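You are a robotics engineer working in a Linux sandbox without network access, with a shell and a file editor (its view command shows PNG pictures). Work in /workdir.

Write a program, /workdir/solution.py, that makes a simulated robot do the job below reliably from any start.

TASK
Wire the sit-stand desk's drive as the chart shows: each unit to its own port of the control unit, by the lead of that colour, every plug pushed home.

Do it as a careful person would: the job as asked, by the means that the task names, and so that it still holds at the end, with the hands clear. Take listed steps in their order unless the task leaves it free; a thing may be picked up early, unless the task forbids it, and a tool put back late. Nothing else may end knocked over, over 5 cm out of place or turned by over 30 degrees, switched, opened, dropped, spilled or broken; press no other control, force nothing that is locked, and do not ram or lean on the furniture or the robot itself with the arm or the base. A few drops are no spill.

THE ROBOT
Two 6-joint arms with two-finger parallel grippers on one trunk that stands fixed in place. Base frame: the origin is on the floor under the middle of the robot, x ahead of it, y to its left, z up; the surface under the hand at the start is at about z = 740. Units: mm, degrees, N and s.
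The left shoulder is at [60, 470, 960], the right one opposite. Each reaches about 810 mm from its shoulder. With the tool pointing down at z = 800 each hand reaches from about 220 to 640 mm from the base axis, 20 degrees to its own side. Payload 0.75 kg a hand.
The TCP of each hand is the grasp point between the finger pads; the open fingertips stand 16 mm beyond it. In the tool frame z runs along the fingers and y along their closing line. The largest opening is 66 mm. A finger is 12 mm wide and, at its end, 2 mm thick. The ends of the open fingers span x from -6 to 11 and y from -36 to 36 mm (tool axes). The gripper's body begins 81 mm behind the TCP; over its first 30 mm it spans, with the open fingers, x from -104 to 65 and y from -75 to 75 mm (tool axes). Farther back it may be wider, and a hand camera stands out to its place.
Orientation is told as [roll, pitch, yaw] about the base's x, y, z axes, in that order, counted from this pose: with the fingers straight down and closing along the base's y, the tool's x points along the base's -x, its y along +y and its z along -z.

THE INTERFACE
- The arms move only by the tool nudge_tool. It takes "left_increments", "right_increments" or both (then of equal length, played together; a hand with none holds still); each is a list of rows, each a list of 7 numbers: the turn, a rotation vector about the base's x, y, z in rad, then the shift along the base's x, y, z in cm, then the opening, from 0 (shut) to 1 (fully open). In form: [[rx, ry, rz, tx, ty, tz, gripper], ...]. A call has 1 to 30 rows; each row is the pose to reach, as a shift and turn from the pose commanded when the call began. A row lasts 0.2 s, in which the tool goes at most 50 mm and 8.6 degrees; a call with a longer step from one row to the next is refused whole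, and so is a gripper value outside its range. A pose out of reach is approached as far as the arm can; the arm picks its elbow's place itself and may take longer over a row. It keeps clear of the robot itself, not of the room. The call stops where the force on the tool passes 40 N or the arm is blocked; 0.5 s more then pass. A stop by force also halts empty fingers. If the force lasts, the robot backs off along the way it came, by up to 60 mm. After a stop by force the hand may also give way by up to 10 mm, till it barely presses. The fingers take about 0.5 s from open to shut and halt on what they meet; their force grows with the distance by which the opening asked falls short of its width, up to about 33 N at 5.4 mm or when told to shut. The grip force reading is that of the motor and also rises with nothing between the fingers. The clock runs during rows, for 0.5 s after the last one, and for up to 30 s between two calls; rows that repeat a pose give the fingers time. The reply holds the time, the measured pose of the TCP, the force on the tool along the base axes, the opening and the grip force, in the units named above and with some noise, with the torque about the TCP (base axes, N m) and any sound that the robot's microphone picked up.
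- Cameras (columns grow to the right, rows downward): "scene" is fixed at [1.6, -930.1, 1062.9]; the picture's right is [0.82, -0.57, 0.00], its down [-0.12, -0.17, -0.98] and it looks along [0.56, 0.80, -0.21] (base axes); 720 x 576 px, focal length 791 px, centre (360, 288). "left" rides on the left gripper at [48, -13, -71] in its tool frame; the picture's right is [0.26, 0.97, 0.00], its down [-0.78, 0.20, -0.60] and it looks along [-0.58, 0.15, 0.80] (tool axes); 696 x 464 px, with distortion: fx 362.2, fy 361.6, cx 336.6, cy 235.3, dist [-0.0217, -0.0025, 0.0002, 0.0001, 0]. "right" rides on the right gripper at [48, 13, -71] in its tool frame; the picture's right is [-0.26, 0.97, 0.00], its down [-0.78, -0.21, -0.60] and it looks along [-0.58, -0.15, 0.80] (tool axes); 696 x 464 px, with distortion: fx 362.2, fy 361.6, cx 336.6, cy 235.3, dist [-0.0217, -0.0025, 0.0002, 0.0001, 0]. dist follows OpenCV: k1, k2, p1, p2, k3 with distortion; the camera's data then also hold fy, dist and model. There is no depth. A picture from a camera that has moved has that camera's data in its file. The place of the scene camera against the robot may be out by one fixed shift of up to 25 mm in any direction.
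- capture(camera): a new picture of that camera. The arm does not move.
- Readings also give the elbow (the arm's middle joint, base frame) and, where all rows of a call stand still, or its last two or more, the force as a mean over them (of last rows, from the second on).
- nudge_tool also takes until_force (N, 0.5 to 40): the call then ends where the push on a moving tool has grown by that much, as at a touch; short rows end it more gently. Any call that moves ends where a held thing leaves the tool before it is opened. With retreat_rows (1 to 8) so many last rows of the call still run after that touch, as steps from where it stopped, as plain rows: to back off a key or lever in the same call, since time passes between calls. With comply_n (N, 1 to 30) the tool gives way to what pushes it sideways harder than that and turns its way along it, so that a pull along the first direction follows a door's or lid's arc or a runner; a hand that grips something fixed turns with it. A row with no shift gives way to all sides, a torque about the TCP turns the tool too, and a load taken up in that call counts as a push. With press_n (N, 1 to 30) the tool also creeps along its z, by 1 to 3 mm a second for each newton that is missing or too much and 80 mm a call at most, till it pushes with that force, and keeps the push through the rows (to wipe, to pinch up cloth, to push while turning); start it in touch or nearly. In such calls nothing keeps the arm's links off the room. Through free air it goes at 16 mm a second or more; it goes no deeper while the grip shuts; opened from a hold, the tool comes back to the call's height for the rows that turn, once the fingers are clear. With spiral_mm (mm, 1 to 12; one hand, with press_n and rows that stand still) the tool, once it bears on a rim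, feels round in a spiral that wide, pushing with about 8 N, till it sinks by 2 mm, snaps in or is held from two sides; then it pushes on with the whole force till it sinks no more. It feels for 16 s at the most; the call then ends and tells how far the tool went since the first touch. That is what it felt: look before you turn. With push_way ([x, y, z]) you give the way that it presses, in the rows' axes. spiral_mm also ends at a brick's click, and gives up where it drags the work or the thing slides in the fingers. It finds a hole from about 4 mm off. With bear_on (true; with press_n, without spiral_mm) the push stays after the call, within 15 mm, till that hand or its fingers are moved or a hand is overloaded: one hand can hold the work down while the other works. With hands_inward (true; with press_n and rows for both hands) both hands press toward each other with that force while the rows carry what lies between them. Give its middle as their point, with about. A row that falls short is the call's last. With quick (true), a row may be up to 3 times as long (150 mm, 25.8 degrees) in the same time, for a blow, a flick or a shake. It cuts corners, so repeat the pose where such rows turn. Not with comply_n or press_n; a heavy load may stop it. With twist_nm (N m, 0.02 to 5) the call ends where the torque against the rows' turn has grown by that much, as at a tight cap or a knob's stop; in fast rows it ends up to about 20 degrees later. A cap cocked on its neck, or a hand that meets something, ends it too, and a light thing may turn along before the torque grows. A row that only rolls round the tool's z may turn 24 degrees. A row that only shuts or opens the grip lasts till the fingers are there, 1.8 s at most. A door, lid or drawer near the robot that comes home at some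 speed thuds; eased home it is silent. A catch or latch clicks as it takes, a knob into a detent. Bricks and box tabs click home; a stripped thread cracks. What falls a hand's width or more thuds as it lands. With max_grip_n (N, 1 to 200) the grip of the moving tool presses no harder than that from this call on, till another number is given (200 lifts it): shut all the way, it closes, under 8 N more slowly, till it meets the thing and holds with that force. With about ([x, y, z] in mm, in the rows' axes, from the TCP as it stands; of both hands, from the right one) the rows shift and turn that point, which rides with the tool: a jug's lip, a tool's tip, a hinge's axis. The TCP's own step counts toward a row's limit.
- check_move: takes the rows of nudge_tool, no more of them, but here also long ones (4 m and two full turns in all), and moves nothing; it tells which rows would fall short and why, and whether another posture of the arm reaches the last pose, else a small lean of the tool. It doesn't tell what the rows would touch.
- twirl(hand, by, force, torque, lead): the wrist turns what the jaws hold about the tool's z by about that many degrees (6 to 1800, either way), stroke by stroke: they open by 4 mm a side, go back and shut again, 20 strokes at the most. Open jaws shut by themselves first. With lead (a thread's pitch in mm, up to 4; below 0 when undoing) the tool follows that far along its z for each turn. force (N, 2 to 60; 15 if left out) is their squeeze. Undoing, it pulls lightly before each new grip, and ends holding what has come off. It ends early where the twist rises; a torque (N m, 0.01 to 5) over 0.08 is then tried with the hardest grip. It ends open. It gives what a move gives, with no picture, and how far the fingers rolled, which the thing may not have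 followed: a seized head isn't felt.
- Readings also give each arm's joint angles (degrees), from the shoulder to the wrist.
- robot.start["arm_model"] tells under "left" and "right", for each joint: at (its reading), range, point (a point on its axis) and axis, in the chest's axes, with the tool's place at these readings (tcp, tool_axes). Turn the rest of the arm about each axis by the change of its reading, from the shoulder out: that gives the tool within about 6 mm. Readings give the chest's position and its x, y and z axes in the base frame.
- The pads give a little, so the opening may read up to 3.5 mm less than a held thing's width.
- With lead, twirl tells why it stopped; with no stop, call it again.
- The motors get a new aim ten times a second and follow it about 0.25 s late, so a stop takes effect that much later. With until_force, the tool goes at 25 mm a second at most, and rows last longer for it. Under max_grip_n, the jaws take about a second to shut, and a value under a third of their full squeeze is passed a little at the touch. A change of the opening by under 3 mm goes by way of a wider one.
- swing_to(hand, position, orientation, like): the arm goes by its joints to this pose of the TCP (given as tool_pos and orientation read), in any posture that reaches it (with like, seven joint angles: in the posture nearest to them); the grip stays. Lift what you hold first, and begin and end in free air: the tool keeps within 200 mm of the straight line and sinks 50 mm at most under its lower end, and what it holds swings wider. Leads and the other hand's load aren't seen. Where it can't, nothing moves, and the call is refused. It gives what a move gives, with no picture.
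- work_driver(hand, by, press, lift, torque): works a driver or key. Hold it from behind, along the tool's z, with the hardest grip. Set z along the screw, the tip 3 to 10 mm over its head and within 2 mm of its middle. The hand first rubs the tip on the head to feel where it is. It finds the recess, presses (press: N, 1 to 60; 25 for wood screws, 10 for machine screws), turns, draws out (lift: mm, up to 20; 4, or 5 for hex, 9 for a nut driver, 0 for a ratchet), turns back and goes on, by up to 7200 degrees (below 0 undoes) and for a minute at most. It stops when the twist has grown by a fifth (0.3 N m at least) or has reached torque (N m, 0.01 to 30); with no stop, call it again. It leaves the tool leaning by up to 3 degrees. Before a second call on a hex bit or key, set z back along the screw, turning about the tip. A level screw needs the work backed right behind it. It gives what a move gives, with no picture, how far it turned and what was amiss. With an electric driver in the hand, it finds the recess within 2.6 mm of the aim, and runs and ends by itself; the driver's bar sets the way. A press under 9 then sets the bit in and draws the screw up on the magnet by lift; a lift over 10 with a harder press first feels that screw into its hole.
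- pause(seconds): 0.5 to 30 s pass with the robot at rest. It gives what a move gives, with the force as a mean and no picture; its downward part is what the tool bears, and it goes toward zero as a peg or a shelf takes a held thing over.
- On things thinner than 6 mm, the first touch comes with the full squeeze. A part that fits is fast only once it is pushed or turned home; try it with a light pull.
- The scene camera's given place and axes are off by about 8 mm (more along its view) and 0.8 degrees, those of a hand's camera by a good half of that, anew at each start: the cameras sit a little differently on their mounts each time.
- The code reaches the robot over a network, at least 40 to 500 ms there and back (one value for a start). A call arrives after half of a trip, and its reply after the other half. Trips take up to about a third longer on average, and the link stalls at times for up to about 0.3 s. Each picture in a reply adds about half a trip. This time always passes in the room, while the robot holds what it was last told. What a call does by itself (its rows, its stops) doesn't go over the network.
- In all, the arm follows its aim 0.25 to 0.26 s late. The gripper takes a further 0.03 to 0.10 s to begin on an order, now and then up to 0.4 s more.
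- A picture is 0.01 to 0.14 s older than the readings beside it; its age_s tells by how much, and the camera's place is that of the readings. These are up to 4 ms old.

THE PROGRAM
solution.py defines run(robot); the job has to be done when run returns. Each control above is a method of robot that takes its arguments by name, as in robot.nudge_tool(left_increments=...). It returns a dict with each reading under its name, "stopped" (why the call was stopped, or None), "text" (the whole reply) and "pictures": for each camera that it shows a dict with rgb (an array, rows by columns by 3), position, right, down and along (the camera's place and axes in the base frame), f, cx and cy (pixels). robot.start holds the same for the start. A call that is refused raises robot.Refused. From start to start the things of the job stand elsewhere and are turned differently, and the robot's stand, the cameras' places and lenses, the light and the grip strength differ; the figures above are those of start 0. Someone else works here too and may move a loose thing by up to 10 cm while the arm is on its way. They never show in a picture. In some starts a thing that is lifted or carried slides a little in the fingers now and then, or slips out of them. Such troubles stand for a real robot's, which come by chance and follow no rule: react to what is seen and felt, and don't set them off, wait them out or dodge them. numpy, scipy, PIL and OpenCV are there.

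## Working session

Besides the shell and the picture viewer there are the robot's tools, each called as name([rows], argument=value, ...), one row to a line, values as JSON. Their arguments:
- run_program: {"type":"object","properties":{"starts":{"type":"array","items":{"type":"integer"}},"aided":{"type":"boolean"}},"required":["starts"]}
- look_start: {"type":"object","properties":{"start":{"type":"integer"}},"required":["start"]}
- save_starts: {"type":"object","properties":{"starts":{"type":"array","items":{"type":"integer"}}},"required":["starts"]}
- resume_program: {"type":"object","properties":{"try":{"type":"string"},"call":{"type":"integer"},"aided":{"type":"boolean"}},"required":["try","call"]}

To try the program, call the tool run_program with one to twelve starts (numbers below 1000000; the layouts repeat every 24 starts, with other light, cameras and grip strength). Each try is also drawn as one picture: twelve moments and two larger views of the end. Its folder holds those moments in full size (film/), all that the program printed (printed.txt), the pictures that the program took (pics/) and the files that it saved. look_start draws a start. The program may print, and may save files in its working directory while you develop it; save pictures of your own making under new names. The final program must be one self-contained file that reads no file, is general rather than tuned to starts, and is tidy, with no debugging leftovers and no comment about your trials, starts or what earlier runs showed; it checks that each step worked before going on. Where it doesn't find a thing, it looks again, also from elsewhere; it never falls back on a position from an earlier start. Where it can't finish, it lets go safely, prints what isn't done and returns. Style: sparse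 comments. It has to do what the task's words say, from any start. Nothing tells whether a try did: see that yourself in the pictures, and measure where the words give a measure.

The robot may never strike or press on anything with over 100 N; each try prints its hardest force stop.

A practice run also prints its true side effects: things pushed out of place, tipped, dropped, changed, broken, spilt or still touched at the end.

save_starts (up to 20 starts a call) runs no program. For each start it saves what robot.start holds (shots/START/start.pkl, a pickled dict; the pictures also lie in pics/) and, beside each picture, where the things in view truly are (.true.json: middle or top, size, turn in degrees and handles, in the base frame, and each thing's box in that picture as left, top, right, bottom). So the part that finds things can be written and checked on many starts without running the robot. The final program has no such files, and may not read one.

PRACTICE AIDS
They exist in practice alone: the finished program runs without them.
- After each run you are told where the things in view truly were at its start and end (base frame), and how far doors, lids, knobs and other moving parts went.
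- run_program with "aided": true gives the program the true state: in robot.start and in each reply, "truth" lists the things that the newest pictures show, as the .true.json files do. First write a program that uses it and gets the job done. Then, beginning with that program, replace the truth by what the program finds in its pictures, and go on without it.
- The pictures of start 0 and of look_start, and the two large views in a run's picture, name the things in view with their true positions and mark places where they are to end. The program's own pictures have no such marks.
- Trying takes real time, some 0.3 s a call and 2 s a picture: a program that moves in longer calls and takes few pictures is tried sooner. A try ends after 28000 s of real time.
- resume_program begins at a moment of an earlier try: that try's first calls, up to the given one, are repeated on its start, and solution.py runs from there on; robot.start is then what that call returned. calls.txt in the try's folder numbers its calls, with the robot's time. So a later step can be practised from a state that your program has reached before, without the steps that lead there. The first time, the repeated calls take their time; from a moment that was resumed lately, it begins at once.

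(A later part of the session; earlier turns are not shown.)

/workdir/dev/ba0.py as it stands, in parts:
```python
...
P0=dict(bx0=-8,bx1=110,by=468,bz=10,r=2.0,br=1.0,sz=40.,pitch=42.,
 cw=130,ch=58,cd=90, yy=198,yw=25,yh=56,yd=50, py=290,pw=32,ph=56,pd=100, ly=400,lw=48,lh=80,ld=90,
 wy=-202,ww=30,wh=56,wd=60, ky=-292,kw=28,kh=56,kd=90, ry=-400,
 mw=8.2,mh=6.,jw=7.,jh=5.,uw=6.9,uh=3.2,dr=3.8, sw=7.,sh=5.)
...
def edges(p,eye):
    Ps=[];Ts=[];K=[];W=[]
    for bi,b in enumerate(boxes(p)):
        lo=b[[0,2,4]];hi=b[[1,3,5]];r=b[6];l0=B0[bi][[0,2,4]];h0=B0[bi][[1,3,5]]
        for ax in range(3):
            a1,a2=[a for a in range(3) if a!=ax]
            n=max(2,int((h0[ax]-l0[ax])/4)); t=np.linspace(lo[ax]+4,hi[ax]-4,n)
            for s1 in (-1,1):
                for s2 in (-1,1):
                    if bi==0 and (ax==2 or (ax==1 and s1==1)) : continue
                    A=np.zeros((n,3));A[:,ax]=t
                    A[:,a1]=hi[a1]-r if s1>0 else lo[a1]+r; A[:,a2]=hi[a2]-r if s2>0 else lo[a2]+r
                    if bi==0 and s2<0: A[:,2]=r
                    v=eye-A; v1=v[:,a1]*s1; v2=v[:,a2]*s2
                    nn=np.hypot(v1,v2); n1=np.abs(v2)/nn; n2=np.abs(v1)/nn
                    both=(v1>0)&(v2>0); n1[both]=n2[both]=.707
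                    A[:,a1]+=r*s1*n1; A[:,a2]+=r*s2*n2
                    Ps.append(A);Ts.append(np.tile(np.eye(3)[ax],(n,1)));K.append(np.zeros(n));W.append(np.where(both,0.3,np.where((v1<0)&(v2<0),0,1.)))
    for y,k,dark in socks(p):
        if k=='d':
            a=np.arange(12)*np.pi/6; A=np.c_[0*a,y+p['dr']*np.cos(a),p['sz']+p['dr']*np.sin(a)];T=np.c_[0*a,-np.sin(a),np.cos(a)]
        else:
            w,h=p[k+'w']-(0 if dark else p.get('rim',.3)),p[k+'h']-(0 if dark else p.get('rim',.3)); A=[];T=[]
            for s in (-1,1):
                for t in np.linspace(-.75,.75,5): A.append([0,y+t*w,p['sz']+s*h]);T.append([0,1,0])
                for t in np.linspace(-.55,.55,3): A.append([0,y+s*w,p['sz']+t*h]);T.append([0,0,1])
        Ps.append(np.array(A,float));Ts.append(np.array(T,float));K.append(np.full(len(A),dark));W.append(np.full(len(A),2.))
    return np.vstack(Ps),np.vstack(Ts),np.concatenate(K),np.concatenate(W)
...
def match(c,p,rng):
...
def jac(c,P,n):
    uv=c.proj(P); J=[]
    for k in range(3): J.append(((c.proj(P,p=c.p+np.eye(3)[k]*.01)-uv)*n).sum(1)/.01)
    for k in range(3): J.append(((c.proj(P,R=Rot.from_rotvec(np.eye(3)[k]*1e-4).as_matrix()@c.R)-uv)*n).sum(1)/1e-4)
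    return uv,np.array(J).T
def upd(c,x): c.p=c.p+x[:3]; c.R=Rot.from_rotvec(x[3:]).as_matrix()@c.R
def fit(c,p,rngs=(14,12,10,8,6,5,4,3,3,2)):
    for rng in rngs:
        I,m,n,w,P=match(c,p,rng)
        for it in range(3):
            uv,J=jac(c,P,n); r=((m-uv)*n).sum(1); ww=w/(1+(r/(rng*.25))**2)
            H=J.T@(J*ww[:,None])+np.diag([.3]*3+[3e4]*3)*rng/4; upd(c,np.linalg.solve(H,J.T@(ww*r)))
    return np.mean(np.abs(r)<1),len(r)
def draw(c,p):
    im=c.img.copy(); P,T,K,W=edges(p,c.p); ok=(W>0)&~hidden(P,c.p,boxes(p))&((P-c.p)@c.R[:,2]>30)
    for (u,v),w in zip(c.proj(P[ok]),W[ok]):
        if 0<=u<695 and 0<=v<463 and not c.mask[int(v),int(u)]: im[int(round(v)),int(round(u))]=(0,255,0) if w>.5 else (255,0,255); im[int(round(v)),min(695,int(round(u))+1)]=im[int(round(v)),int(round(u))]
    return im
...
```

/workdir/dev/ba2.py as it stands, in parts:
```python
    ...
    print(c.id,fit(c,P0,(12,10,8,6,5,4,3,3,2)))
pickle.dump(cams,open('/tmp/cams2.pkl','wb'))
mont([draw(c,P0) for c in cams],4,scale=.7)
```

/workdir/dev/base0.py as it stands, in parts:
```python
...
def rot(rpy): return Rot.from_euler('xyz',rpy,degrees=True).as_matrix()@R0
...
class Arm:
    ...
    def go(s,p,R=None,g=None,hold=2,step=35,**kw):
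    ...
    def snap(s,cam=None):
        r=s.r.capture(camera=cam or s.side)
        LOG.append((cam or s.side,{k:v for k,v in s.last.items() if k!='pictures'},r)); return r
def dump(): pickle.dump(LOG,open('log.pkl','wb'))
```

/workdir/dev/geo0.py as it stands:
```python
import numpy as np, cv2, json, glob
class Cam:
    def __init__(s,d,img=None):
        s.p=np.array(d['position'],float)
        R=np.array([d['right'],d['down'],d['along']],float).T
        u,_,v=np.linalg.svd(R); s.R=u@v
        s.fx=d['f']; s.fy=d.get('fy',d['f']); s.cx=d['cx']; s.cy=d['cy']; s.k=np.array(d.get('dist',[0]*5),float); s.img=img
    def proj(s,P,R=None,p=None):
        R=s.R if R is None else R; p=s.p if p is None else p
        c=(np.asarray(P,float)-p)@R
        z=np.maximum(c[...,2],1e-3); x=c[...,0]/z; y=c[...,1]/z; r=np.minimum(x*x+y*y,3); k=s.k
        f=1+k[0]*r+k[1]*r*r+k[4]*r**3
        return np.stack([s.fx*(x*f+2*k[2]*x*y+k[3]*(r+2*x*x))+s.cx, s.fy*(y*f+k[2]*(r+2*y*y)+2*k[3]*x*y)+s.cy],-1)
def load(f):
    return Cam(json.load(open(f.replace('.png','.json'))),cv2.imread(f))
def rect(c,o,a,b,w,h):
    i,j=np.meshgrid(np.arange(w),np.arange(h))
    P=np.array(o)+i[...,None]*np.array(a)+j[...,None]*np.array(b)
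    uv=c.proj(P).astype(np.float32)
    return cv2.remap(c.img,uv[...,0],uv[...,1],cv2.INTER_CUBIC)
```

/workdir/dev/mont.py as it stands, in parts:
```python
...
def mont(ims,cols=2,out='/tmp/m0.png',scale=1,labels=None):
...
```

View /tmp/m0.png

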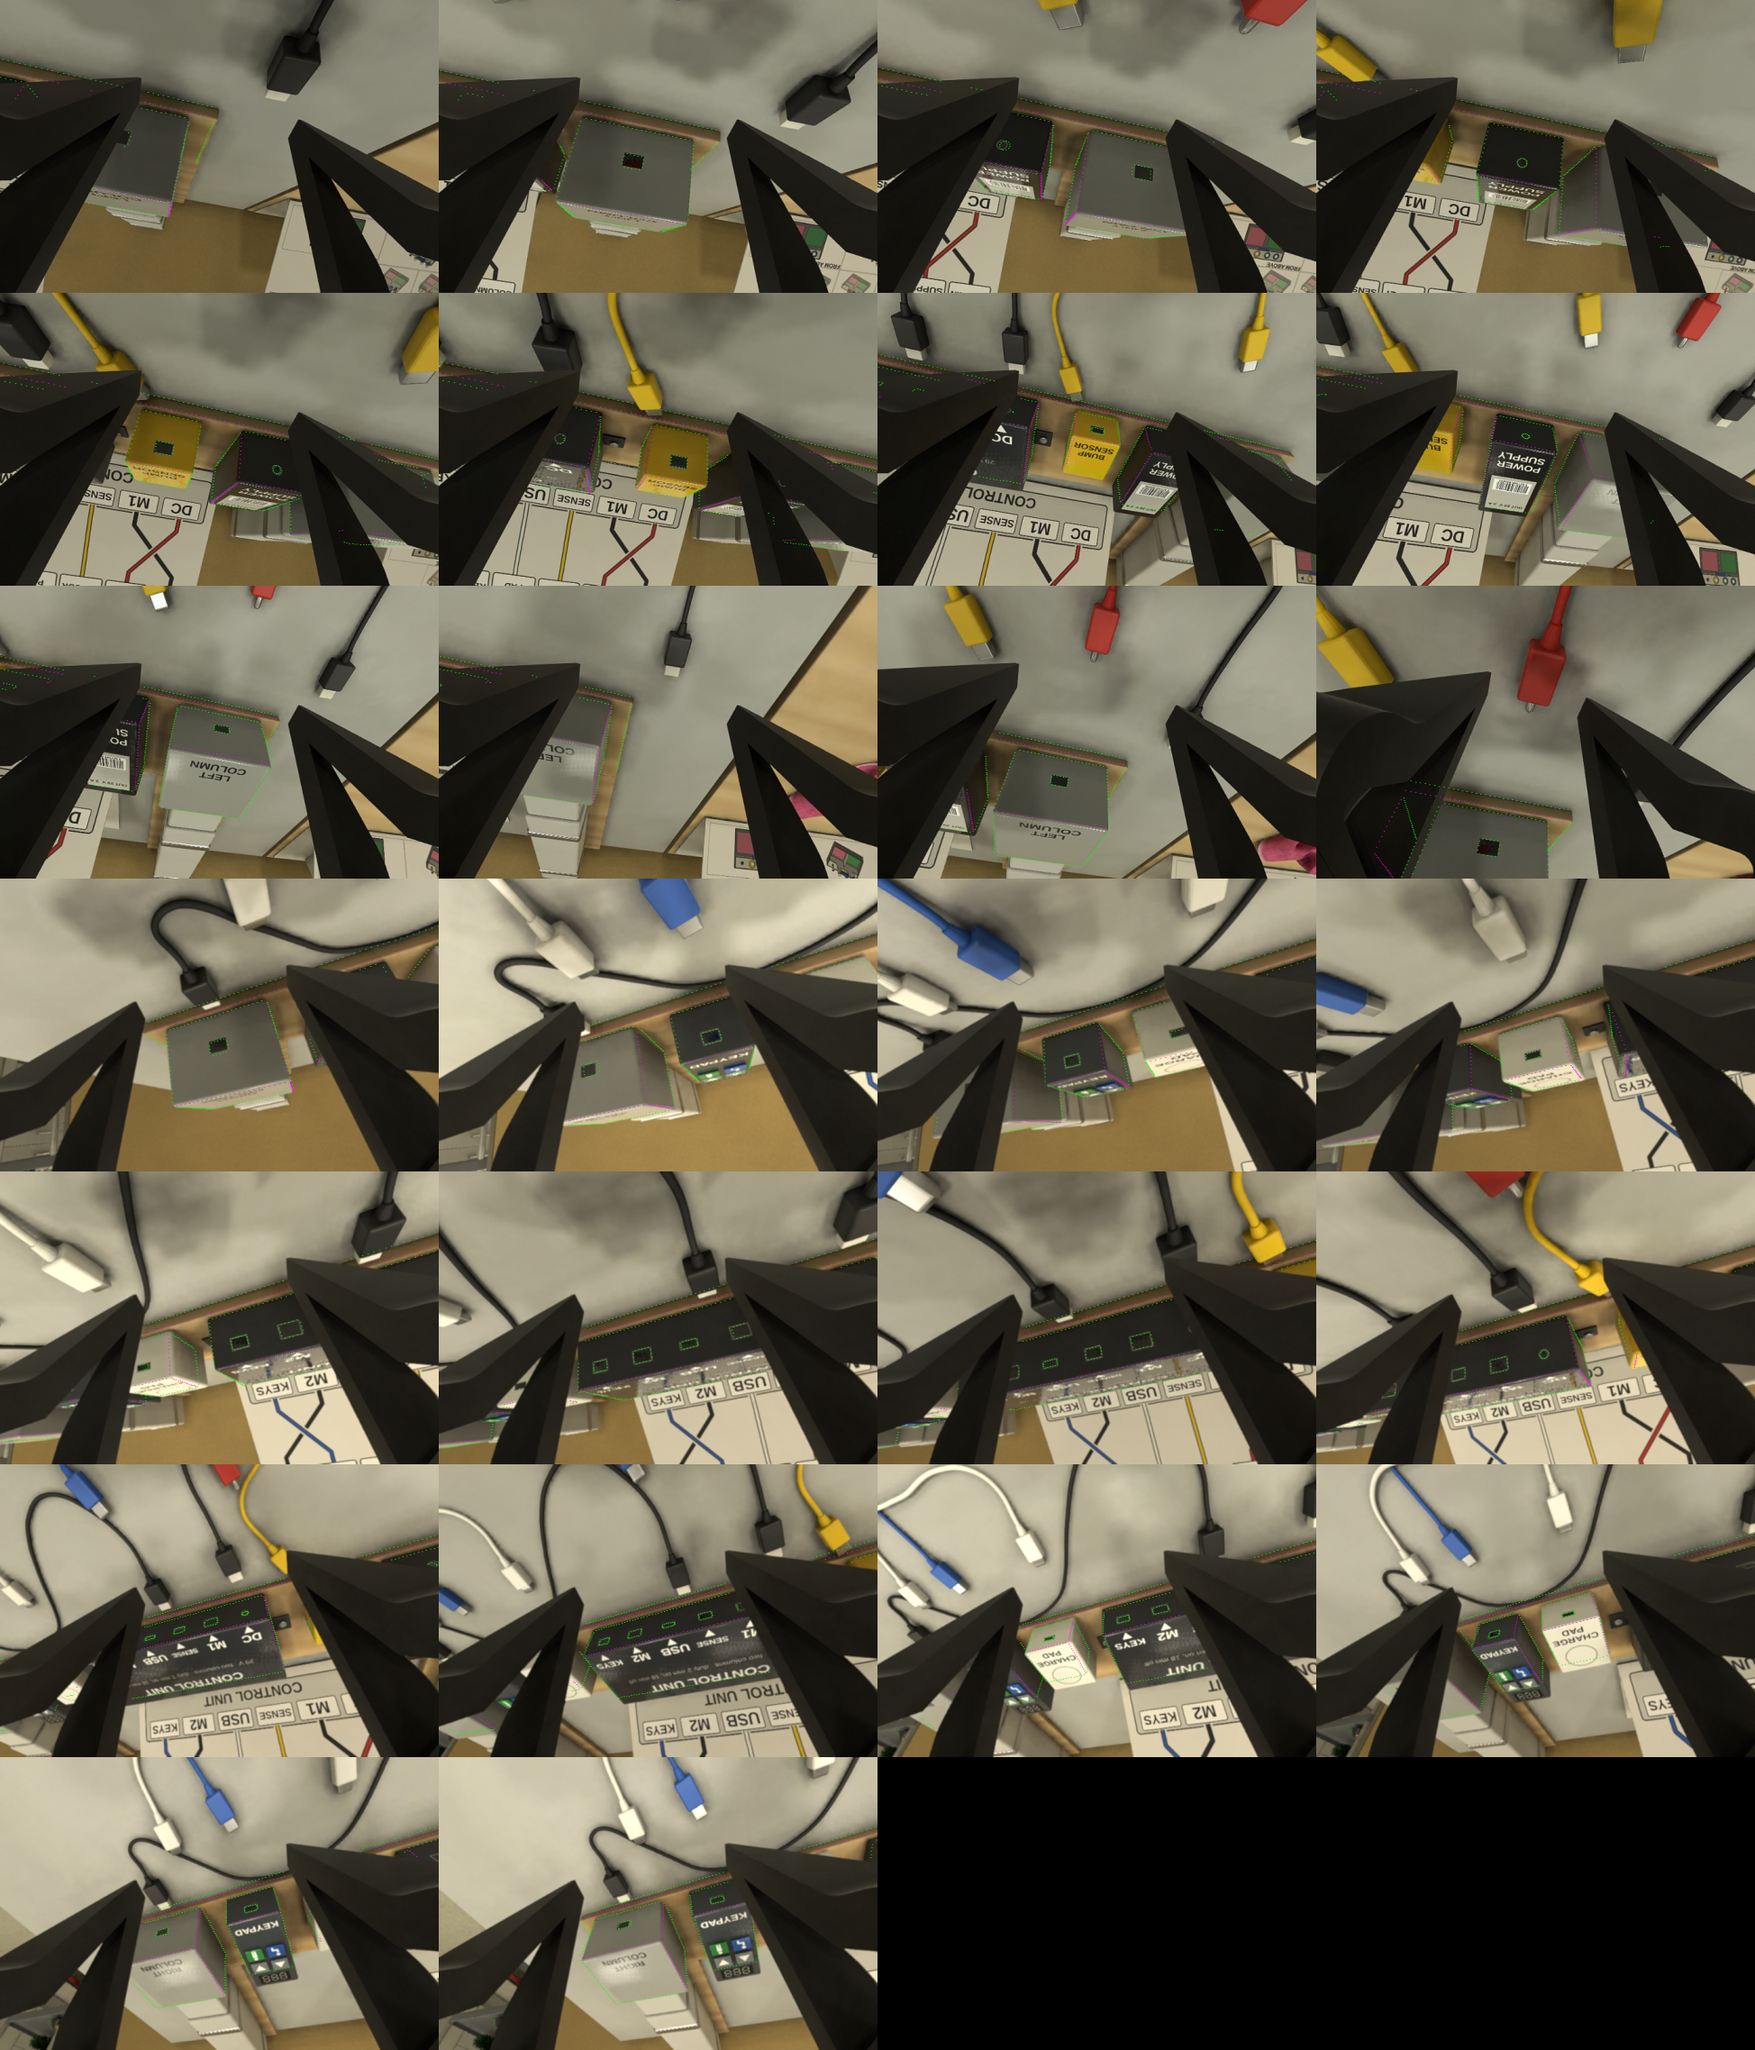

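```bash
cd /workdir; cat > dev/ba3.py <<'EOF'
import sys; sys.path.insert(0,'dev')
from ba0 import *; from kin0 import *
np.set_printoptions(suppress=True,precision=2,linewidth=200)
cams=[c for c in pickle.load(open('/tmp/cams2.pkl','rb')) if c.id!=29]
for c in cams:
    if c.side=='left':
        m=np.zeros((464,696),np.uint8); cv2.fillPoly(m,[np.array([[0,122],[228,117],[228,165],[62,464],[0,464]]),np.array([[474,183],[696,325],[696,464],[505,464],[451,220]])],1); c.mask=m>0
p=dict(P0); p.update(cd=110,yd=60,pd=110,wd=78,kd=110,by=472,rim=.3,bx1=125)
keys=[k for k in p if k not in('pitch',)]
for it,rng in enumerate([8,6,5,4,3,3,2,2,2,2]):
    n=len(keys); H=np.zeros((n,n)); g=np.zeros(n); tot=[];back=[]
    for c in cams:
        fit(c,p,(min(rng,4),))
        I,m,nn,w,P=match(c,p,rng); uv,J=jac(c,P,nn); r=((m-uv)*nn).sum(1); ww=w/(1+(r/(rng*.25))**2); tot+=list(r)
        A=np.array([((c.proj(edges({**p,k:p[k]+.01},c.p)[0][I])-uv)*nn).sum(1)/.01 for k in keys]).T
        Hc=J.T@(J*ww[:,None])+np.diag([.01]*3+[1e3]*3); B=A.T@(J*ww[:,None]); gc=J.T@(ww*r)
        H+=A.T@(A*ww[:,None])-B@np.linalg.solve(Hc,B.T); g+=A.T@(ww*r)-B@np.linalg.solve(Hc,gc); back.append((Hc,B,gc))
    d=np.linalg.solve(H+np.eye(n)*.2,g)
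    for k,x in zip(keys,d): p[k]+=x
    for c,(Hc,B,gc) in zip(cams,back): upd(c,np.linalg.solve(Hc,gc-B.T@d))
    print(it,np.median(np.abs(tot)),np.mean(np.abs(tot)<1))
sd=np.sqrt(np.diag(np.linalg.inv(H+np.eye(n)*.01)))*.5
print(' '.join(f'{k}={p[k]:.2f}({s:.2f})' for k,s in zip(keys,sd)))
pickle.dump((cams,p),open('/tmp/cams3.pkl','wb'))
mont([draw(c,p) for c in cams if c.id in(6,13,20,52,61,73)],2,scale=1.3)
EOF
time python3 dev/ba3.py
```

```text
0 1.2627967413013912 0.4462936603525676
1 0.628680271006853 0.6337448559670782
2 0.41799986894538066 0.7444146559428061
3 0.3554063429050146 0.7868435599778884
4 0.29592385809454824 0.8268100676349928
5 0.2752550753316194 0.8342977965724461
6 0.23094186113739745 0.9015107155404614
7 0.22004823334004206 0.9015701898289196
8 0.21656453534427633 0.8963621476196046
9 0.21573903346738194 0.8978848413631022
bx0=-3.69(0.06) bx1=125.00(5.00) by=483.61(0.39) bz=12.86(0.09) r=3.35(0.09) br=4.82(0.17) sz=44.30(0.09) cw=130.77(0.07) ch=63.02(0.11) cd=114.03(0.21) yy=198.81(0.13) yw=26.18(0.04) yh=61.35(0.12) yd=62.08(0.18) py=293.45(0.21) pw=33.55(0.05) ph=60.49(0.12) pd=130.67(0.22) ly=408.83(0.31) lw=49.85(0.06) lh=86.28(0.12) ld=104.64(0.16) wy=-199.50(0.13) ww=32.60(0.05) wh=61.00(0.11) wd=83.65(0.17) ky=-293.77(0.21) kw=30.24(0.05) kh=60.39(0.12) kd=135.27(0.25) ry=-409.13(0.32) mw=8.31(0.03) mh=5.91(0.02) jw=7.20(0.03) jh=5.24(0.03) uw=7.36(0.04) uh=3.37(0.03) dr=3.60(0.03) sw=7.25(0.04) sh=5.16(0.03) rim=0.45(0.02)
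real	1m25.651s
user	1m44.697s
sys	0m0.464s
```

View /tmp/m0.png

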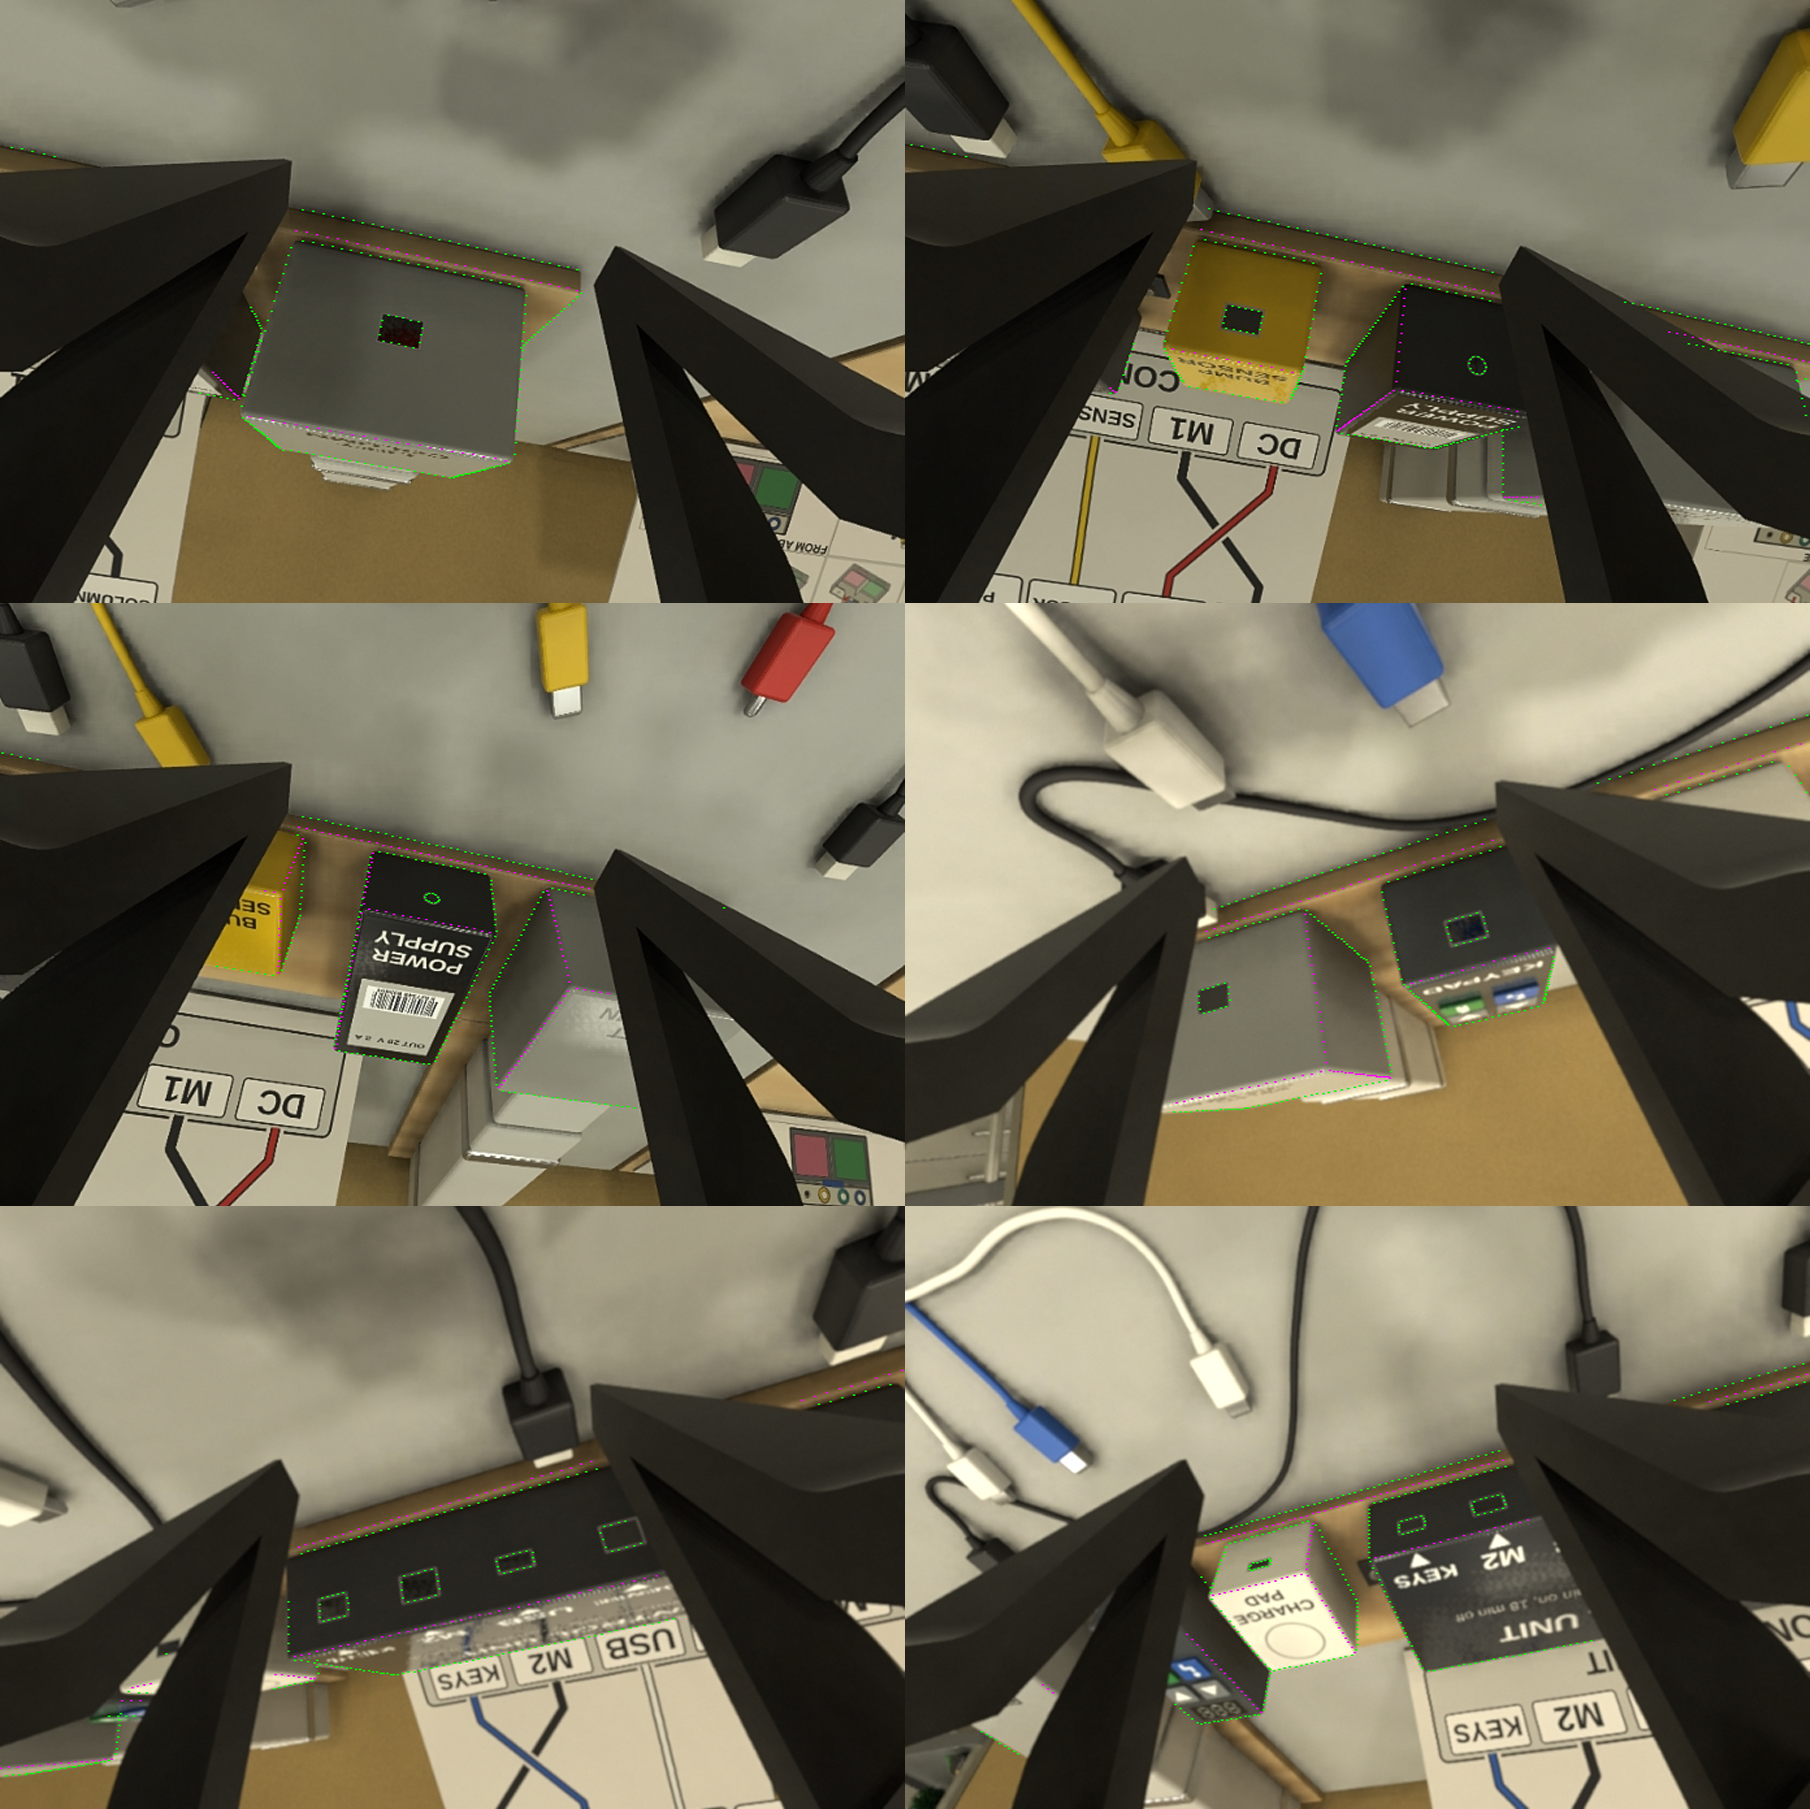

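```bash
cd /workdir; cat > dev/ba4.py <<'EOF'
import sys; sys.path.insert(0,'dev')
from ba0 import *; from kin0 import *
np.set_printoptions(suppress=True,precision=2,linewidth=200)
cams,p=pickle.load(open('/tmp/cams3.pkl','rb'))
s=40/42
p={k:v*s for k,v in p.items()}
for c in cams: c.p=c.p*s
p.update(pitch=40,yy=190,wy=-190,py=280,ky=-280,ly=390,ry=-390,br=1.0,bx0=-4,sz=42)
keys=[k for k in p if k not in('pitch','yy','wy','py','ky','ly','ry','br','bx1','sz')]
for it,rng in enumerate([4,3,2,2,2]):
    n=len(keys); H=np.zeros((n,n)); g=np.zeros(n); tot=[];back=[]
    for c in cams:
        fit(c,p,(min(rng,4),))
        I,m,nn,w,P=match(c,p,rng); uv,J=jac(c,P,nn); r=((m-uv)*nn).sum(1); ww=w/(1+(r/(rng*.25))**2); tot+=list(r)
        A=np.array([((c.proj(edges({**p,k:p[k]+.01},c.p)[0][I])-uv)*nn).sum(1)/.01 for k in keys]).T
        Hc=J.T@(J*ww[:,None])+np.diag([.01]*3+[1e3]*3); B=A.T@(J*ww[:,None]); gc=J.T@(ww*r); c.H=Hc
        H+=A.T@(A*ww[:,None])-B@np.linalg.solve(Hc,B.T); g+=A.T@(ww*r)-B@np.linalg.solve(Hc,gc); back.append((Hc,B,gc))
    d=np.linalg.solve(H+np.eye(n)*.2,g)
    for k,x in zip(keys,d): p[k]+=x
    for c,(Hc,B,gc) in zip(cams,back): upd(c,np.linalg.solve(Hc,gc-B.T@d))
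    print(it,np.median(np.abs(tot)),np.mean(np.abs(tot)<1))
print(' '.join(f'{k}={p[k]:.2f}' for k in keys))
pickle.dump((cams,p),open('/tmp/cams4.pkl','wb'))
EOF
cat > dev/ba5.py <<'EOF'
import sys; sys.path.insert(0,'dev')
from ba0 import *; from kin0 import *
from scipy.optimize import least_squares
np.set_printoptions(suppress=True,precision=2,linewidth=200)
cams,p=pickle.load(open('/tmp/cams4.pkl','rb'))
def grav(K,q):
    t,R,J,O=K.fk(q,True); A=J[3:].T
    cm=[(O[1]+O[2])/2,(O[2]+O[4])/2,t-R[:,2]*120+R[:,0]*10]; ms=[.8,.9,.9]; first=[1,2,5]
    return np.array([sum(np.cross(c-O[j],[0,0,-9.8*m])@A[j] for c,m,f in zip(cm,ms,first) if j<=f)/1000 for j in range(6)])
for side in ('left','right'):
  cs=[c for c in cams if c.side==side]
  for c in cs:
    c.g=grav(c.K,c.q); J=c.K.fk(c.q,True)[2]; c.t=J[:3].T@c.r[side+'_mean force']*180/np.pi/1000+J[3:].T@c.r[side+'_ft_torque']
  for mode in range(4):
    def pose(c,x):
        p,R=c.K.fk(c.q+x[:6]+x[17:23]*c.g+x[23:29]*c.t); p=p+R@(c.mp+x[6:9]); R=R@Rot.from_rotvec(np.radians(x[9:12])).as_matrix()@c.mR
        Q=Rot.from_euler('z',-x[15],degrees=True).as_matrix(); return Q@(p-[536,-160,740]-x[12:15])*(1+x[16]),Q@R
    sd=np.r_[[3]*6,[3]*3,[.5]*3,30,30,3,3,.03 if mode==3 else 1e-5,[1 if mode>0 else 1e-4]*6,[1 if mode>1 else 1e-4]*6]
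    def err(c,x):
        p,R=pose(c,x); return np.r_[c.p-p,Rot.from_matrix(c.R@R.T).as_rotvec()]
    def res(x):
        return np.r_[np.concatenate([np.linalg.cholesky(np.linalg.inv(np.linalg.inv(c.H)+np.diag([.25]*3+[1e-5]*3))).T@err(c,x) for c in cs]),x/sd]
    s=least_squares(res,np.zeros(29),x_scale=sd); x=s.x; print(side,mode,round(s.cost,1),x[:6],x[6:12],x[12:16],round(x[16],4),x[17:23],x[23:])
    if mode in(0,2):
        for c in cs: e=err(c,x); print('   ',c.id,e[:3],np.degrees(e[3:]),c.q.round(0),c.g.round(1),c.t.round(1))
EOF
python3 dev/ba4.py; python3 dev/ba5.py
```

```text
0 0.5314865963658189 0.6649305555555556
1 0.4381161090254546 0.7804931506849315
2 0.32470815391354324 0.8579861111111111
3 0.30396877906923897 0.8620490286771508
4 0.29863528804583556 0.8660292593019238
bx0=-1.93 by=460.12 bz=10.99 r=4.83 cw=124.95 ch=59.77 cd=109.80 yw=25.24 yh=58.55 yd=59.37 pw=32.14 ph=57.66 pd=124.97 lw=47.85 lh=81.98 ld=100.56 ww=31.33 wh=57.65 wd=80.94 kw=29.17 kh=57.40 kd=129.86 mw=7.93 mh=5.67 jw=6.87 jh=5.00 uw=7.02 uh=3.22 dr=3.37 sw=6.94 sh=4.96 rim=0.45Traceback (most recent call last):
  File "/workdir/dev/ba5.py", line 13, in <module>
    c.g=grav(c.K,c.q); J=c.K.fk(c.q,True)[2]; c.t=J[:3].T@c.r[side+'_mean force']*180/np.pi/1000+J[3:].T@c.r[side+'_ft_torque']
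                                                          ~~~^^^^^^^^^^^^^^^^^^^^
KeyError: 'left_mean force'
```

```bash
cd /workdir; python3 - <<'EOF'
import re
s=open('dev/ba0.py').read()
s=s.replace("                    Ps.append(A);Ts.append(np.tile(np.eye(3)[ax],(n,1)))","""                    if bi==0 and ax==1 and 'ex' in p:
                        A[:,0]=p['ex'] if s2<0 else p['tx']; A[:,2]=p['ez'] if s2<0 else p['tz']
                    Ps.append(A);Ts.append(np.tile(np.eye(3)[ax],(n,1)))""")
open('dev/ba0.py','w').write(s)
s=open('dev/ba4.py').read()
s=s.replace("br=1.0,bx0=-4,sz=42)","br=1.0,bx0=-2,sz=42,ex=-3,ez=1.5,tx=-2.5,tz=11.)").replace("'bx1','sz')","'bx1','sz','bx0')").replace("[4,3,2,2,2]","[4,4,3,3,2,2,2]")
open('dev/ba4.py','w').write(s)
s=open('dev/ba5.py').read()
s=s.replace("c.r[side+'_mean force']","c.r.get(side+'_mean force',c.r[side+'_contact_force'])")
open('dev/ba5.py','w').write(s)
EOF
python3 dev/ba4.py; python3 dev/ba5.py
```

```text
0 0.32147245006203656 0.8097767179709516
1 0.2665064031384386 0.8213047247507586
2 0.25361423140102907 0.8474078904466906
3 0.252983963964579 0.8461538461538461
4 0.21843615083539006 0.9014778325123153
5 0.21307586068525067 0.9003668883283651
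6 0.2144925886407233 0.9012969126592448
by=459.69 bz=11.99 r=3.29 cw=124.78 ch=59.72 cd=109.37 yw=25.00 yh=58.26 yd=59.20 pw=31.96 ph=57.48 pd=124.73 lw=47.52 lh=82.10 ld=99.73 ww=31.11 wh=58.04 wd=79.72 kw=28.85 kh=57.40 kd=129.09 mw=7.92 mh=5.63 jw=6.87 jh=4.99 uw=7.01 uh=3.22 dr=3.43 sw=6.91 sh=4.91 rim=0.43 ex=-1.96 ez=0.81 tx=-2.08 tz=10.61
left 0 40.4 [ 0.08 -0.02 -0.2  -1.54  0.33  0.25] [-2.91 -0.19 -2.75  0.81  0.69  0.01] [-0.27 -1.32  4.01  0.22] -0.0 [ 0. -0.  0. -0. -0. -0.] [-0. -0. -0. -0. -0.  0.]
    4 [-0.5  -4.73 -1.73] [ 0.68 -0.55  1.12] [ 31.  20. 123. -57.  17.  83.] [ 0.   6.   2.6  0.1  0.  -0. ] [ 0.1 -1.6 -1.4 -0.  -0.1  0.1]
    6 [0.   0.24 0.12] [-0.14 -0.01 -0.11] [ 39.  25. 116. -51.  23.  83.] [ 0.   6.6  2.7  0.1  0.  -0. ] [-0.4 -0.2  2.7  0.1  1.  -0.1]
    8 [ 0.09  0.25 -0.04] [-0.12 -0.09 -0.1 ] [ 46.  30. 106. -45.  30.  82.] [ 0.   7.3  3.   0.1  0.  -0. ] [-0.5 -0.1  2.8  0.3  1.3 -0.1]
    11 [-0.08  0.35  0.  ] [-0.13 -0.16 -0.16] [ 51.  36.  93. -40.  37.  80.] [ 0.   8.1  3.2  0.2  0.1 -0. ] [-0.6  0.   3.   0.3  1.6 -0.1]
    13 [-0.3   0.38 -0.5 ] [-0.12 -0.29 -0.16] [ 55.  44.  79. -35.  44.  78.] [ 0.   8.9  3.5  0.2  0.1 -0. ] [-0.9  0.2  3.2  0.3  2.  -0.1]
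    15 [-0.03 -0.02  0.03] [-0.05 -0.08 -0.1 ] [ 59.  54.  59. -31.  55.  74.] [ 0.   9.8  3.8  0.2  0.1 -0. ] [-1.5  0.7  3.7  0.1  2.9 -0.1]
    18 [0.62 1.12 1.05] [-0.11  0.43 -0.07] [53. 64. 16. -6. 96. 52.] [ 0.  10.3  3.9 -0.  -0.   0. ] [-0.3 -0.7  0.6 -0.2  1.6 -0. ]
    20 [0.7  0.44 0.83] [-0.09  0.37 -0.05] [46. 37. 68. -5. 71. 47.] [ 0.   8.8  3.8 -0.  -0.   0. ] [ 0.5 -0.1 -4.6 -0.1 -3.6 -0. ]
    22 [ 0.41  0.14 -0.06] [ 0.05  0.17 -0.03] [37. 24. 90. -4. 62. 39.] [ 0.   7.4  3.6 -0.  -0.   0. ] [ 0.1  0.1 -4.  -0.1 -2.8 -0. ]
    25 [ 1.13 -0.92  1.22] [0.27 0.42 0.09] [ 25.  15. 104.  -3.  56.  27.] [ 0.   6.4  3.5 -0.  -0.  -0. ] [ 0.2  0.2 -3.7 -0.2 -2.4 -0.1]
    27 [-0.31  0.36 -0.15] [ 0.09  0.03 -0.07] [ 37.  21. 105.  -5.  48.  42.] [ 0.   6.7  3.2 -0.   0.  -0. ] [ 0.  -1.7 -1.3  0.1 -0.1  0.1]
left 1 37.7 [-0.03  0.76 -1.05 -1.34  0.14  0.02] [-2.33  0.07 -3.28  0.72  0.56  0.  ] [-0.57 -1.29  2.62  0.15] -0.0 [ 0.   -0.06  0.22 -0.4  -1.09 -0.01] [-0. -0. -0. -0. -0.  0.]
left 2 35.4 [-0.09  0.97 -1.41 -1.28  0.04 -0.08] [-1.97  0.17 -3.66  0.66  0.51  0.  ] [-0.78 -1.31  2.24  0.11] -0.0 [ 0.   -0.08  0.31  0.21 -0.85 -0.01] [-0.   -0.05  0.01 -0.53 -0.03  0.56]
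    4 [-0.57 -4.21 -1.46] [ 0.75 -0.58  0.92] [ 31.  20. 123. -57.  17.  83.] [ 0.   6.   2.6  0.1  0.  -0. ] [ 0.1 -1.6 -1.4 -0.  -0.1  0.1]
    6 [0.   0.67 0.09] [-0.15  0.03 -0.1 ] [ 39.  25. 116. -51.  23.  83.] [ 0.   6.6  2.7  0.1  0.  -0. ] [-0.4 -0.2  2.7  0.1  1.  -0.1]
    8 [0.15 0.49 0.03] [-0.16 -0.03 -0.05] [ 46.  30. 106. -45.  30.  82.] [ 0.   7.3  3.   0.1  0.  -0. ] [-0.5 -0.1  2.8  0.3  1.3 -0.1]
    11 [0.02 0.34 0.08] [-0.18 -0.1  -0.09] [ 51.  36.  93. -40.  37.  80.] [ 0.   8.1  3.2  0.2  0.1 -0. ] [-0.6  0.   3.   0.3  1.6 -0.1]
    13 [-0.22  0.14 -0.44] [-0.16 -0.23 -0.09] [ 55.  44.  79. -35.  44.  78.] [ 0.   8.9  3.5  0.2  0.1 -0. ] [-0.9  0.2  3.2  0.3  2.  -0.1]
    15 [ 0.02 -0.37 -0.11] [-0.04 -0.05 -0.01] [ 59.  54.  59. -31.  55.  74.] [ 0.   9.8  3.8  0.2  0.1 -0. ] [-1.5  0.7  3.7  0.1  2.9 -0.1]
    18 [0.35 0.92 0.69] [0.01 0.39 0.08] [53. 64. 16. -6. 96. 52.] [ 0.  10.3  3.9 -0.  -0.   0. ] [-0.3 -0.7  0.6 -0.2  1.6 -0. ]
    20 [0.77 0.06 0.68] [-0.14  0.26 -0.08] [46. 37. 68. -5. 71. 47.] [ 0.   8.8  3.8 -0.  -0.   0. ] [ 0.5 -0.1 -4.6 -0.1 -3.6 -0. ]
    22 [ 0.52  0.06 -0.14] [ 0.05  0.08 -0.11] [37. 24. 90. -4. 62. 39.] [ 0.   7.4  3.6 -0.  -0.   0. ] [ 0.1  0.1 -4.  -0.1 -2.8 -0. ]
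    25 [ 1.21 -1.    1.13] [0.3  0.36 0.01] [ 25.  15. 104.  -3.  56.  27.] [ 0.   6.4  3.5 -0.  -0.  -0. ] [ 0.2  0.2 -3.7 -0.2 -2.4 -0.1]
    27 [-0.64  0.52  0.16] [ 0.02  0.08 -0.18] [ 37.  21. 105.  -5.  48.  42.] [ 0.   6.7  3.2 -0.   0.  -0. ] [ 0.  -1.7 -1.3  0.1 -0.1  0.1]
left 3 32.7 [-0.04  0.12 -0.27 -1.29  0.11  0.08] [-1.05  0.26 -3.19  0.56  0.57 -0.01] [-0.73 -2.54  2.55  0.25] -0.0068 [-0.   -0.02  0.05  0.15 -0.72 -0.01] [-0.06 -0.02  0.   -0.48 -0.05  0.52]
right 0 218.2 [-0.12 -0.73  0.41  1.63 -1.79  4.76] [-0.59 -0.25  0.25  0.64  0.66  0.14] [ 4.77 -1.22  1.36  0.48] -0.0 [-0.  0.  0.  0.  0.  0.] [0. 0. 0. 0. 0. 0.]
    50 [-0.78 -0.83 -2.07] [ 0.37 -0.47  0.32] [-10.  15. 133.  74.   6. -84.] [ 0.   5.3  2.3 -0.   0.  -0. ] [ 0.2 -0.4 -0.3 -0.1  0.3 -0.1]
    52 [ 0.58 -0.47  0.44] [ 0.14 -0.46  0.45] [  3.  16. 135.  79.  -1. -76.] [ 0.   5.2  2.2  0.   0.1 -0. ] [-0.1  0.4 -2.3  0.1  0.   0.1]
    54 [-0.59 -0.25 -1.36] [ 0.15 -0.65  0.25] [ 16.  16. 133. 108.  -8. -93.] [ 0.   5.4  2.3  0.  -0.  -0. ] [-0.1 -0.2  2.3  0.1 -0.2 -0.1]
    57 [-1.07  0.07 -1.75] [ 0.06 -0.54  0.24] [ 28.  19. 127. 118. -15. -94.] [ 0.   5.8  2.5  0.1 -0.  -0. ] [-0.2 -0.1  2.4  0.1 -0.5 -0.1]
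    59 [-0.76  0.87 -0.97] [-0.18 -0.23 -0.07] [ 38.  24. 117. 128. -22. -96.] [ 0.   6.5  2.7  0.1 -0.  -0. ] [-0.3 -0.1  2.4  0.2 -0.8 -0.1]
    61 [-1.37  1.2  -1.61] [-0.25 -0.4  -0.19] [ 46.  31. 106. 135. -30. -97.] [ 0.   7.3  2.9  0.1 -0.  -0. ] [-0.3 -0.1  2.5  0.2 -1.  -0.1]
    64 [5.76 4.12 4.29] [-0.88  2.29 -1.46] [  52.   38.   91.  141.  -38. -100.] [ 0.   8.2  3.3  0.2 -0.   0. ] [-0.7 -0.1  2.7  0.2 -1.5 -0.1]
    66 [ 0.22 -2.46  2.83] [0.17 1.29 0.38] [  57.   48.   72.  146.  -48. -104.] [ 0.   9.2  3.6  0.2 -0.1  0. ] [-0.6  0.2  3.   0.3 -2.  -0.1]
    68 [-1.32  1.79 -2.23] [-0.56 -0.4  -0.49] [  49.   47.   46.  175.  -85. -130.] [ 0.   9.5  3.9 -0.   0.   0. ] [-0.6  2.5  5.1 -0.1 -3.9 -0. ]
    71 [-1.21 -0.14 -0.66] [-0.19 -0.36 -0.08] [  42.   31.   76.  175.  -72. -137.] [ 0.   8.2  3.7 -0.   0.1  0. ] [ 0.3 -0.1 -4.1  0.1  3.   0. ]
    73 [-0.26 -0.69 -0.02] [ 0.01 -0.18  0.01] [  32.   20.   95.  175.  -64. -146.] [0.  6.9 3.6 0.  0.  0. ] [ 0.2  0.1 -3.6  0.1  2.4  0.1]
    75 [0.52 0.15 0.75] [-0.    0.01 -0.06] [  19.   12.  106.  175.  -59. -158.] [0.  6.1 3.5 0.  0.  0. ] [ 0.  -0.  -3.1  0.1  2.2  0.1]
    78 [1.14 0.18 0.48] [ 0.07  0.11 -0.1 ] [   7.    9.  110.  175.  -58. -171.] [0.  5.7 3.4 0.  0.  0. ] [ 0.3  0.3 -3.3  0.1  2.   0.1]
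    80 [ 1.24 -0.24  1.34] [ 0.2   0.26 -0.05] [   2.    8.  111.  176.  -57. -175.] [0.  5.6 3.4 0.  0.  0. ] [ 0.2  0.3 -3.2  0.1  1.9  0. ]
right 1 213.6 [-0.11 -0.79  0.52  1.49 -1.9   4.8 ] [-0.8   0.17  0.89  0.54  0.66  0.13] [ 5.19 -1.04  0.92  0.48] -0.0 [ 0.    0.01 -0.04  1.66  1.12  0.09] [0. 0. 0. 0. 0. 0.]
right 2 202.4 [-0.18  0.04 -0.3   1.54 -1.73  4.63] [-0.66  0.69  0.84  0.6   0.65  0.13] [ 6.26 -0.35  0.13  0.55] 0.0 [ 0.   -0.08  0.16  1.93  0.6   0.08] [ 0.18  0.05  0.04 -0.1  -0.01  0.76]
    50 [-0.75 -0.51 -2.14] [ 0.47 -0.46  0.05] [-10.  15. 133.  74.   6. -84.] [ 0.   5.3  2.3 -0.   0.  -0. ] [ 0.2 -0.4 -0.3 -0.1  0.3 -0.1]
    52 [-0.12 -0.48  0.34] [ 0.12 -0.41  0.39] [  3.  16. 135.  79.  -1. -76.] [ 0.   5.2  2.2  0.   0.1 -0. ] [-0.1  0.4 -2.3  0.1  0.   0.1]
    54 [-0.37 -0.3  -1.1 ] [ 0.2  -0.71  0.18] [ 16.  16. 133. 108.  -8. -93.] [ 0.   5.4  2.3  0.  -0.  -0. ] [-0.1 -0.2  2.3  0.1 -0.2 -0.1]
    57 [-0.85 -0.07 -1.52] [ 0.11 -0.6   0.2 ] [ 28.  19. 127. 118. -15. -94.] [ 0.   5.8  2.5  0.1 -0.  -0. ] [-0.2 -0.1  2.4  0.1 -0.5 -0.1]
    59 [-0.55  0.77 -0.84] [-0.17 -0.28 -0.04] [ 38.  24. 117. 128. -22. -96.] [ 0.   6.5  2.7  0.1 -0.  -0. ] [-0.3 -0.1  2.4  0.2 -0.8 -0.1]
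    61 [-1.12  1.1  -1.67] [-0.28 -0.47 -0.12] [ 46.  31. 106. 135. -30. -97.] [ 0.   7.3  2.9  0.1 -0.  -0. ] [-0.3 -0.1  2.5  0.2 -1.  -0.1]
    64 [5.6  4.57 3.98] [-0.94  2.17 -1.3 ] [  52.   38.   91.  141.  -38. -100.] [ 0.   8.2  3.3  0.2 -0.   0. ] [-0.7 -0.1  2.7  0.2 -1.5 -0.1]
    66 [ 0.25 -2.03  2.31] [0.09 1.11 0.53] [  57.   48.   72.  146.  -48. -104.] [ 0.   9.2  3.6  0.2 -0.1  0. ] [-0.6  0.2  3.   0.3 -2.  -0.1]
    68 [-1.64  2.78 -1.08] [-0.45 -0.39 -0.39] [  49.   47.   46.  175.  -85. -130.] [ 0.   9.5  3.9 -0.   0.   0. ] [-0.6  2.5  5.1 -0.1 -3.9 -0. ]
    71 [-0.98 -0.76 -1.5 ] [-0.29 -0.12 -0.14] [  42.   31.   76.  175.  -72. -137.] [ 0.   8.2  3.7 -0.   0.1  0. ] [ 0.3 -0.1 -4.1  0.1  3.   0. ]
    73 [-0.17 -1.25 -0.21] [-0.02 -0.02 -0.03] [  32.   20.   95.  175.  -64. -146.] [0.  6.9 3.6 0.  0.  0. ] [ 0.2  0.1 -3.6  0.1  2.4  0.1]
    75 [ 0.54 -0.03  0.85] [ 0.    0.09 -0.04] [  19.   12.  106.  175.  -59. -158.] [0.  6.1 3.5 0.  0.  0. ] [ 0.  -0.  -3.1  0.1  2.2  0.1]
    78 [1.25 0.02 0.72] [ 0.07  0.14 -0.13] [   7.    9.  110.  175.  -58. -171.] [0.  5.7 3.4 0.  0.  0. ] [ 0.3  0.3 -3.3  0.1  2.   0.1]
    80 [ 1.42 -0.22  1.58] [ 0.18  0.28 -0.07] [   2.    8.  111.  176.  -57. -175.] [0.  5.6 3.4 0.  0.  0. ] [ 0.2  0.3 -3.2  0.1  1.9  0. ]
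right 3 201.7 [-0.16 -0.1  -0.26  1.55 -1.71  4.68] [-0.83  0.72  0.69  0.6   0.62  0.13] [ 5.23 -0.92  0.91  0.52] 0.0027 [ 0.   -0.08  0.21  1.98  0.6   0.08] [ 0.2   0.05  0.04 -0.11  0.    0.78]
```

```bash
cd /workdir; cat dev/base0.py > solution.py; cat >> solution.py <<'EOF'
def run(robot):
    L=Arm(robot,'left'); Rr=Arm(robot,'right'); D=[]
    def rec(tag,a): D.append((tag,a.side,a.p.copy(),a.R.copy(),{k:v for k,v in a.last.items() if k not in('pictures','truth')}))
    L.go([350,330,900],rot([0,0,0]))
    for g in (1,.75,.5,.4,.3,.2,0):
        L.go(L.p,g=g,hold=4); L.snap(); rec('fing',L)
    Rr.go([340,-330,850],rot([0,0,0]))
    for g in (1,.75,.5,.4,.3,.2,0):
        Rr.go(Rr.p,g=g,hold=4); Rr.snap(); rec('fing',Rr)
    L.go([400,250,880],g=1.0); A=np.array([470,90,810.]); L.go(A,rot([0,-22,0])); rec('start',L); L.snap()
    for ax in range(3):
        for k,s in enumerate([2,4,6,8,10,8,6,4,2,0,-2,-4,-6,-8,-10,-8,-6,-4,-2,0]):
            L.go(A+np.eye(3)[ax]*s,hold=0); rec('h%d'%ax,L)
            if k in(4,9,14,19): L.snap()
    rs=np.random.RandomState(0)
    for k in range(8):
        L.go(A+rs.randn(3)*15*[1,1,.5],hold=0); L.go(A,hold=0); rec('plain',L)
        rows=[]
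        for i,a in enumerate([9,-8,7,-6,5,-4,3,-2,1,0]):
            rows.append([0,0,0,0.04*a,0.04*a,0.1*a,1.0])
        L.last=robot.nudge_tool(left_increments=rows); rec('dither',L); print(L.last['left_tool_pos'],L.last['left_orientation'])
    pickle.dump(D,open('dyn.pkl','wb'))
    dump()
EOF
```

```text
(no output)
```

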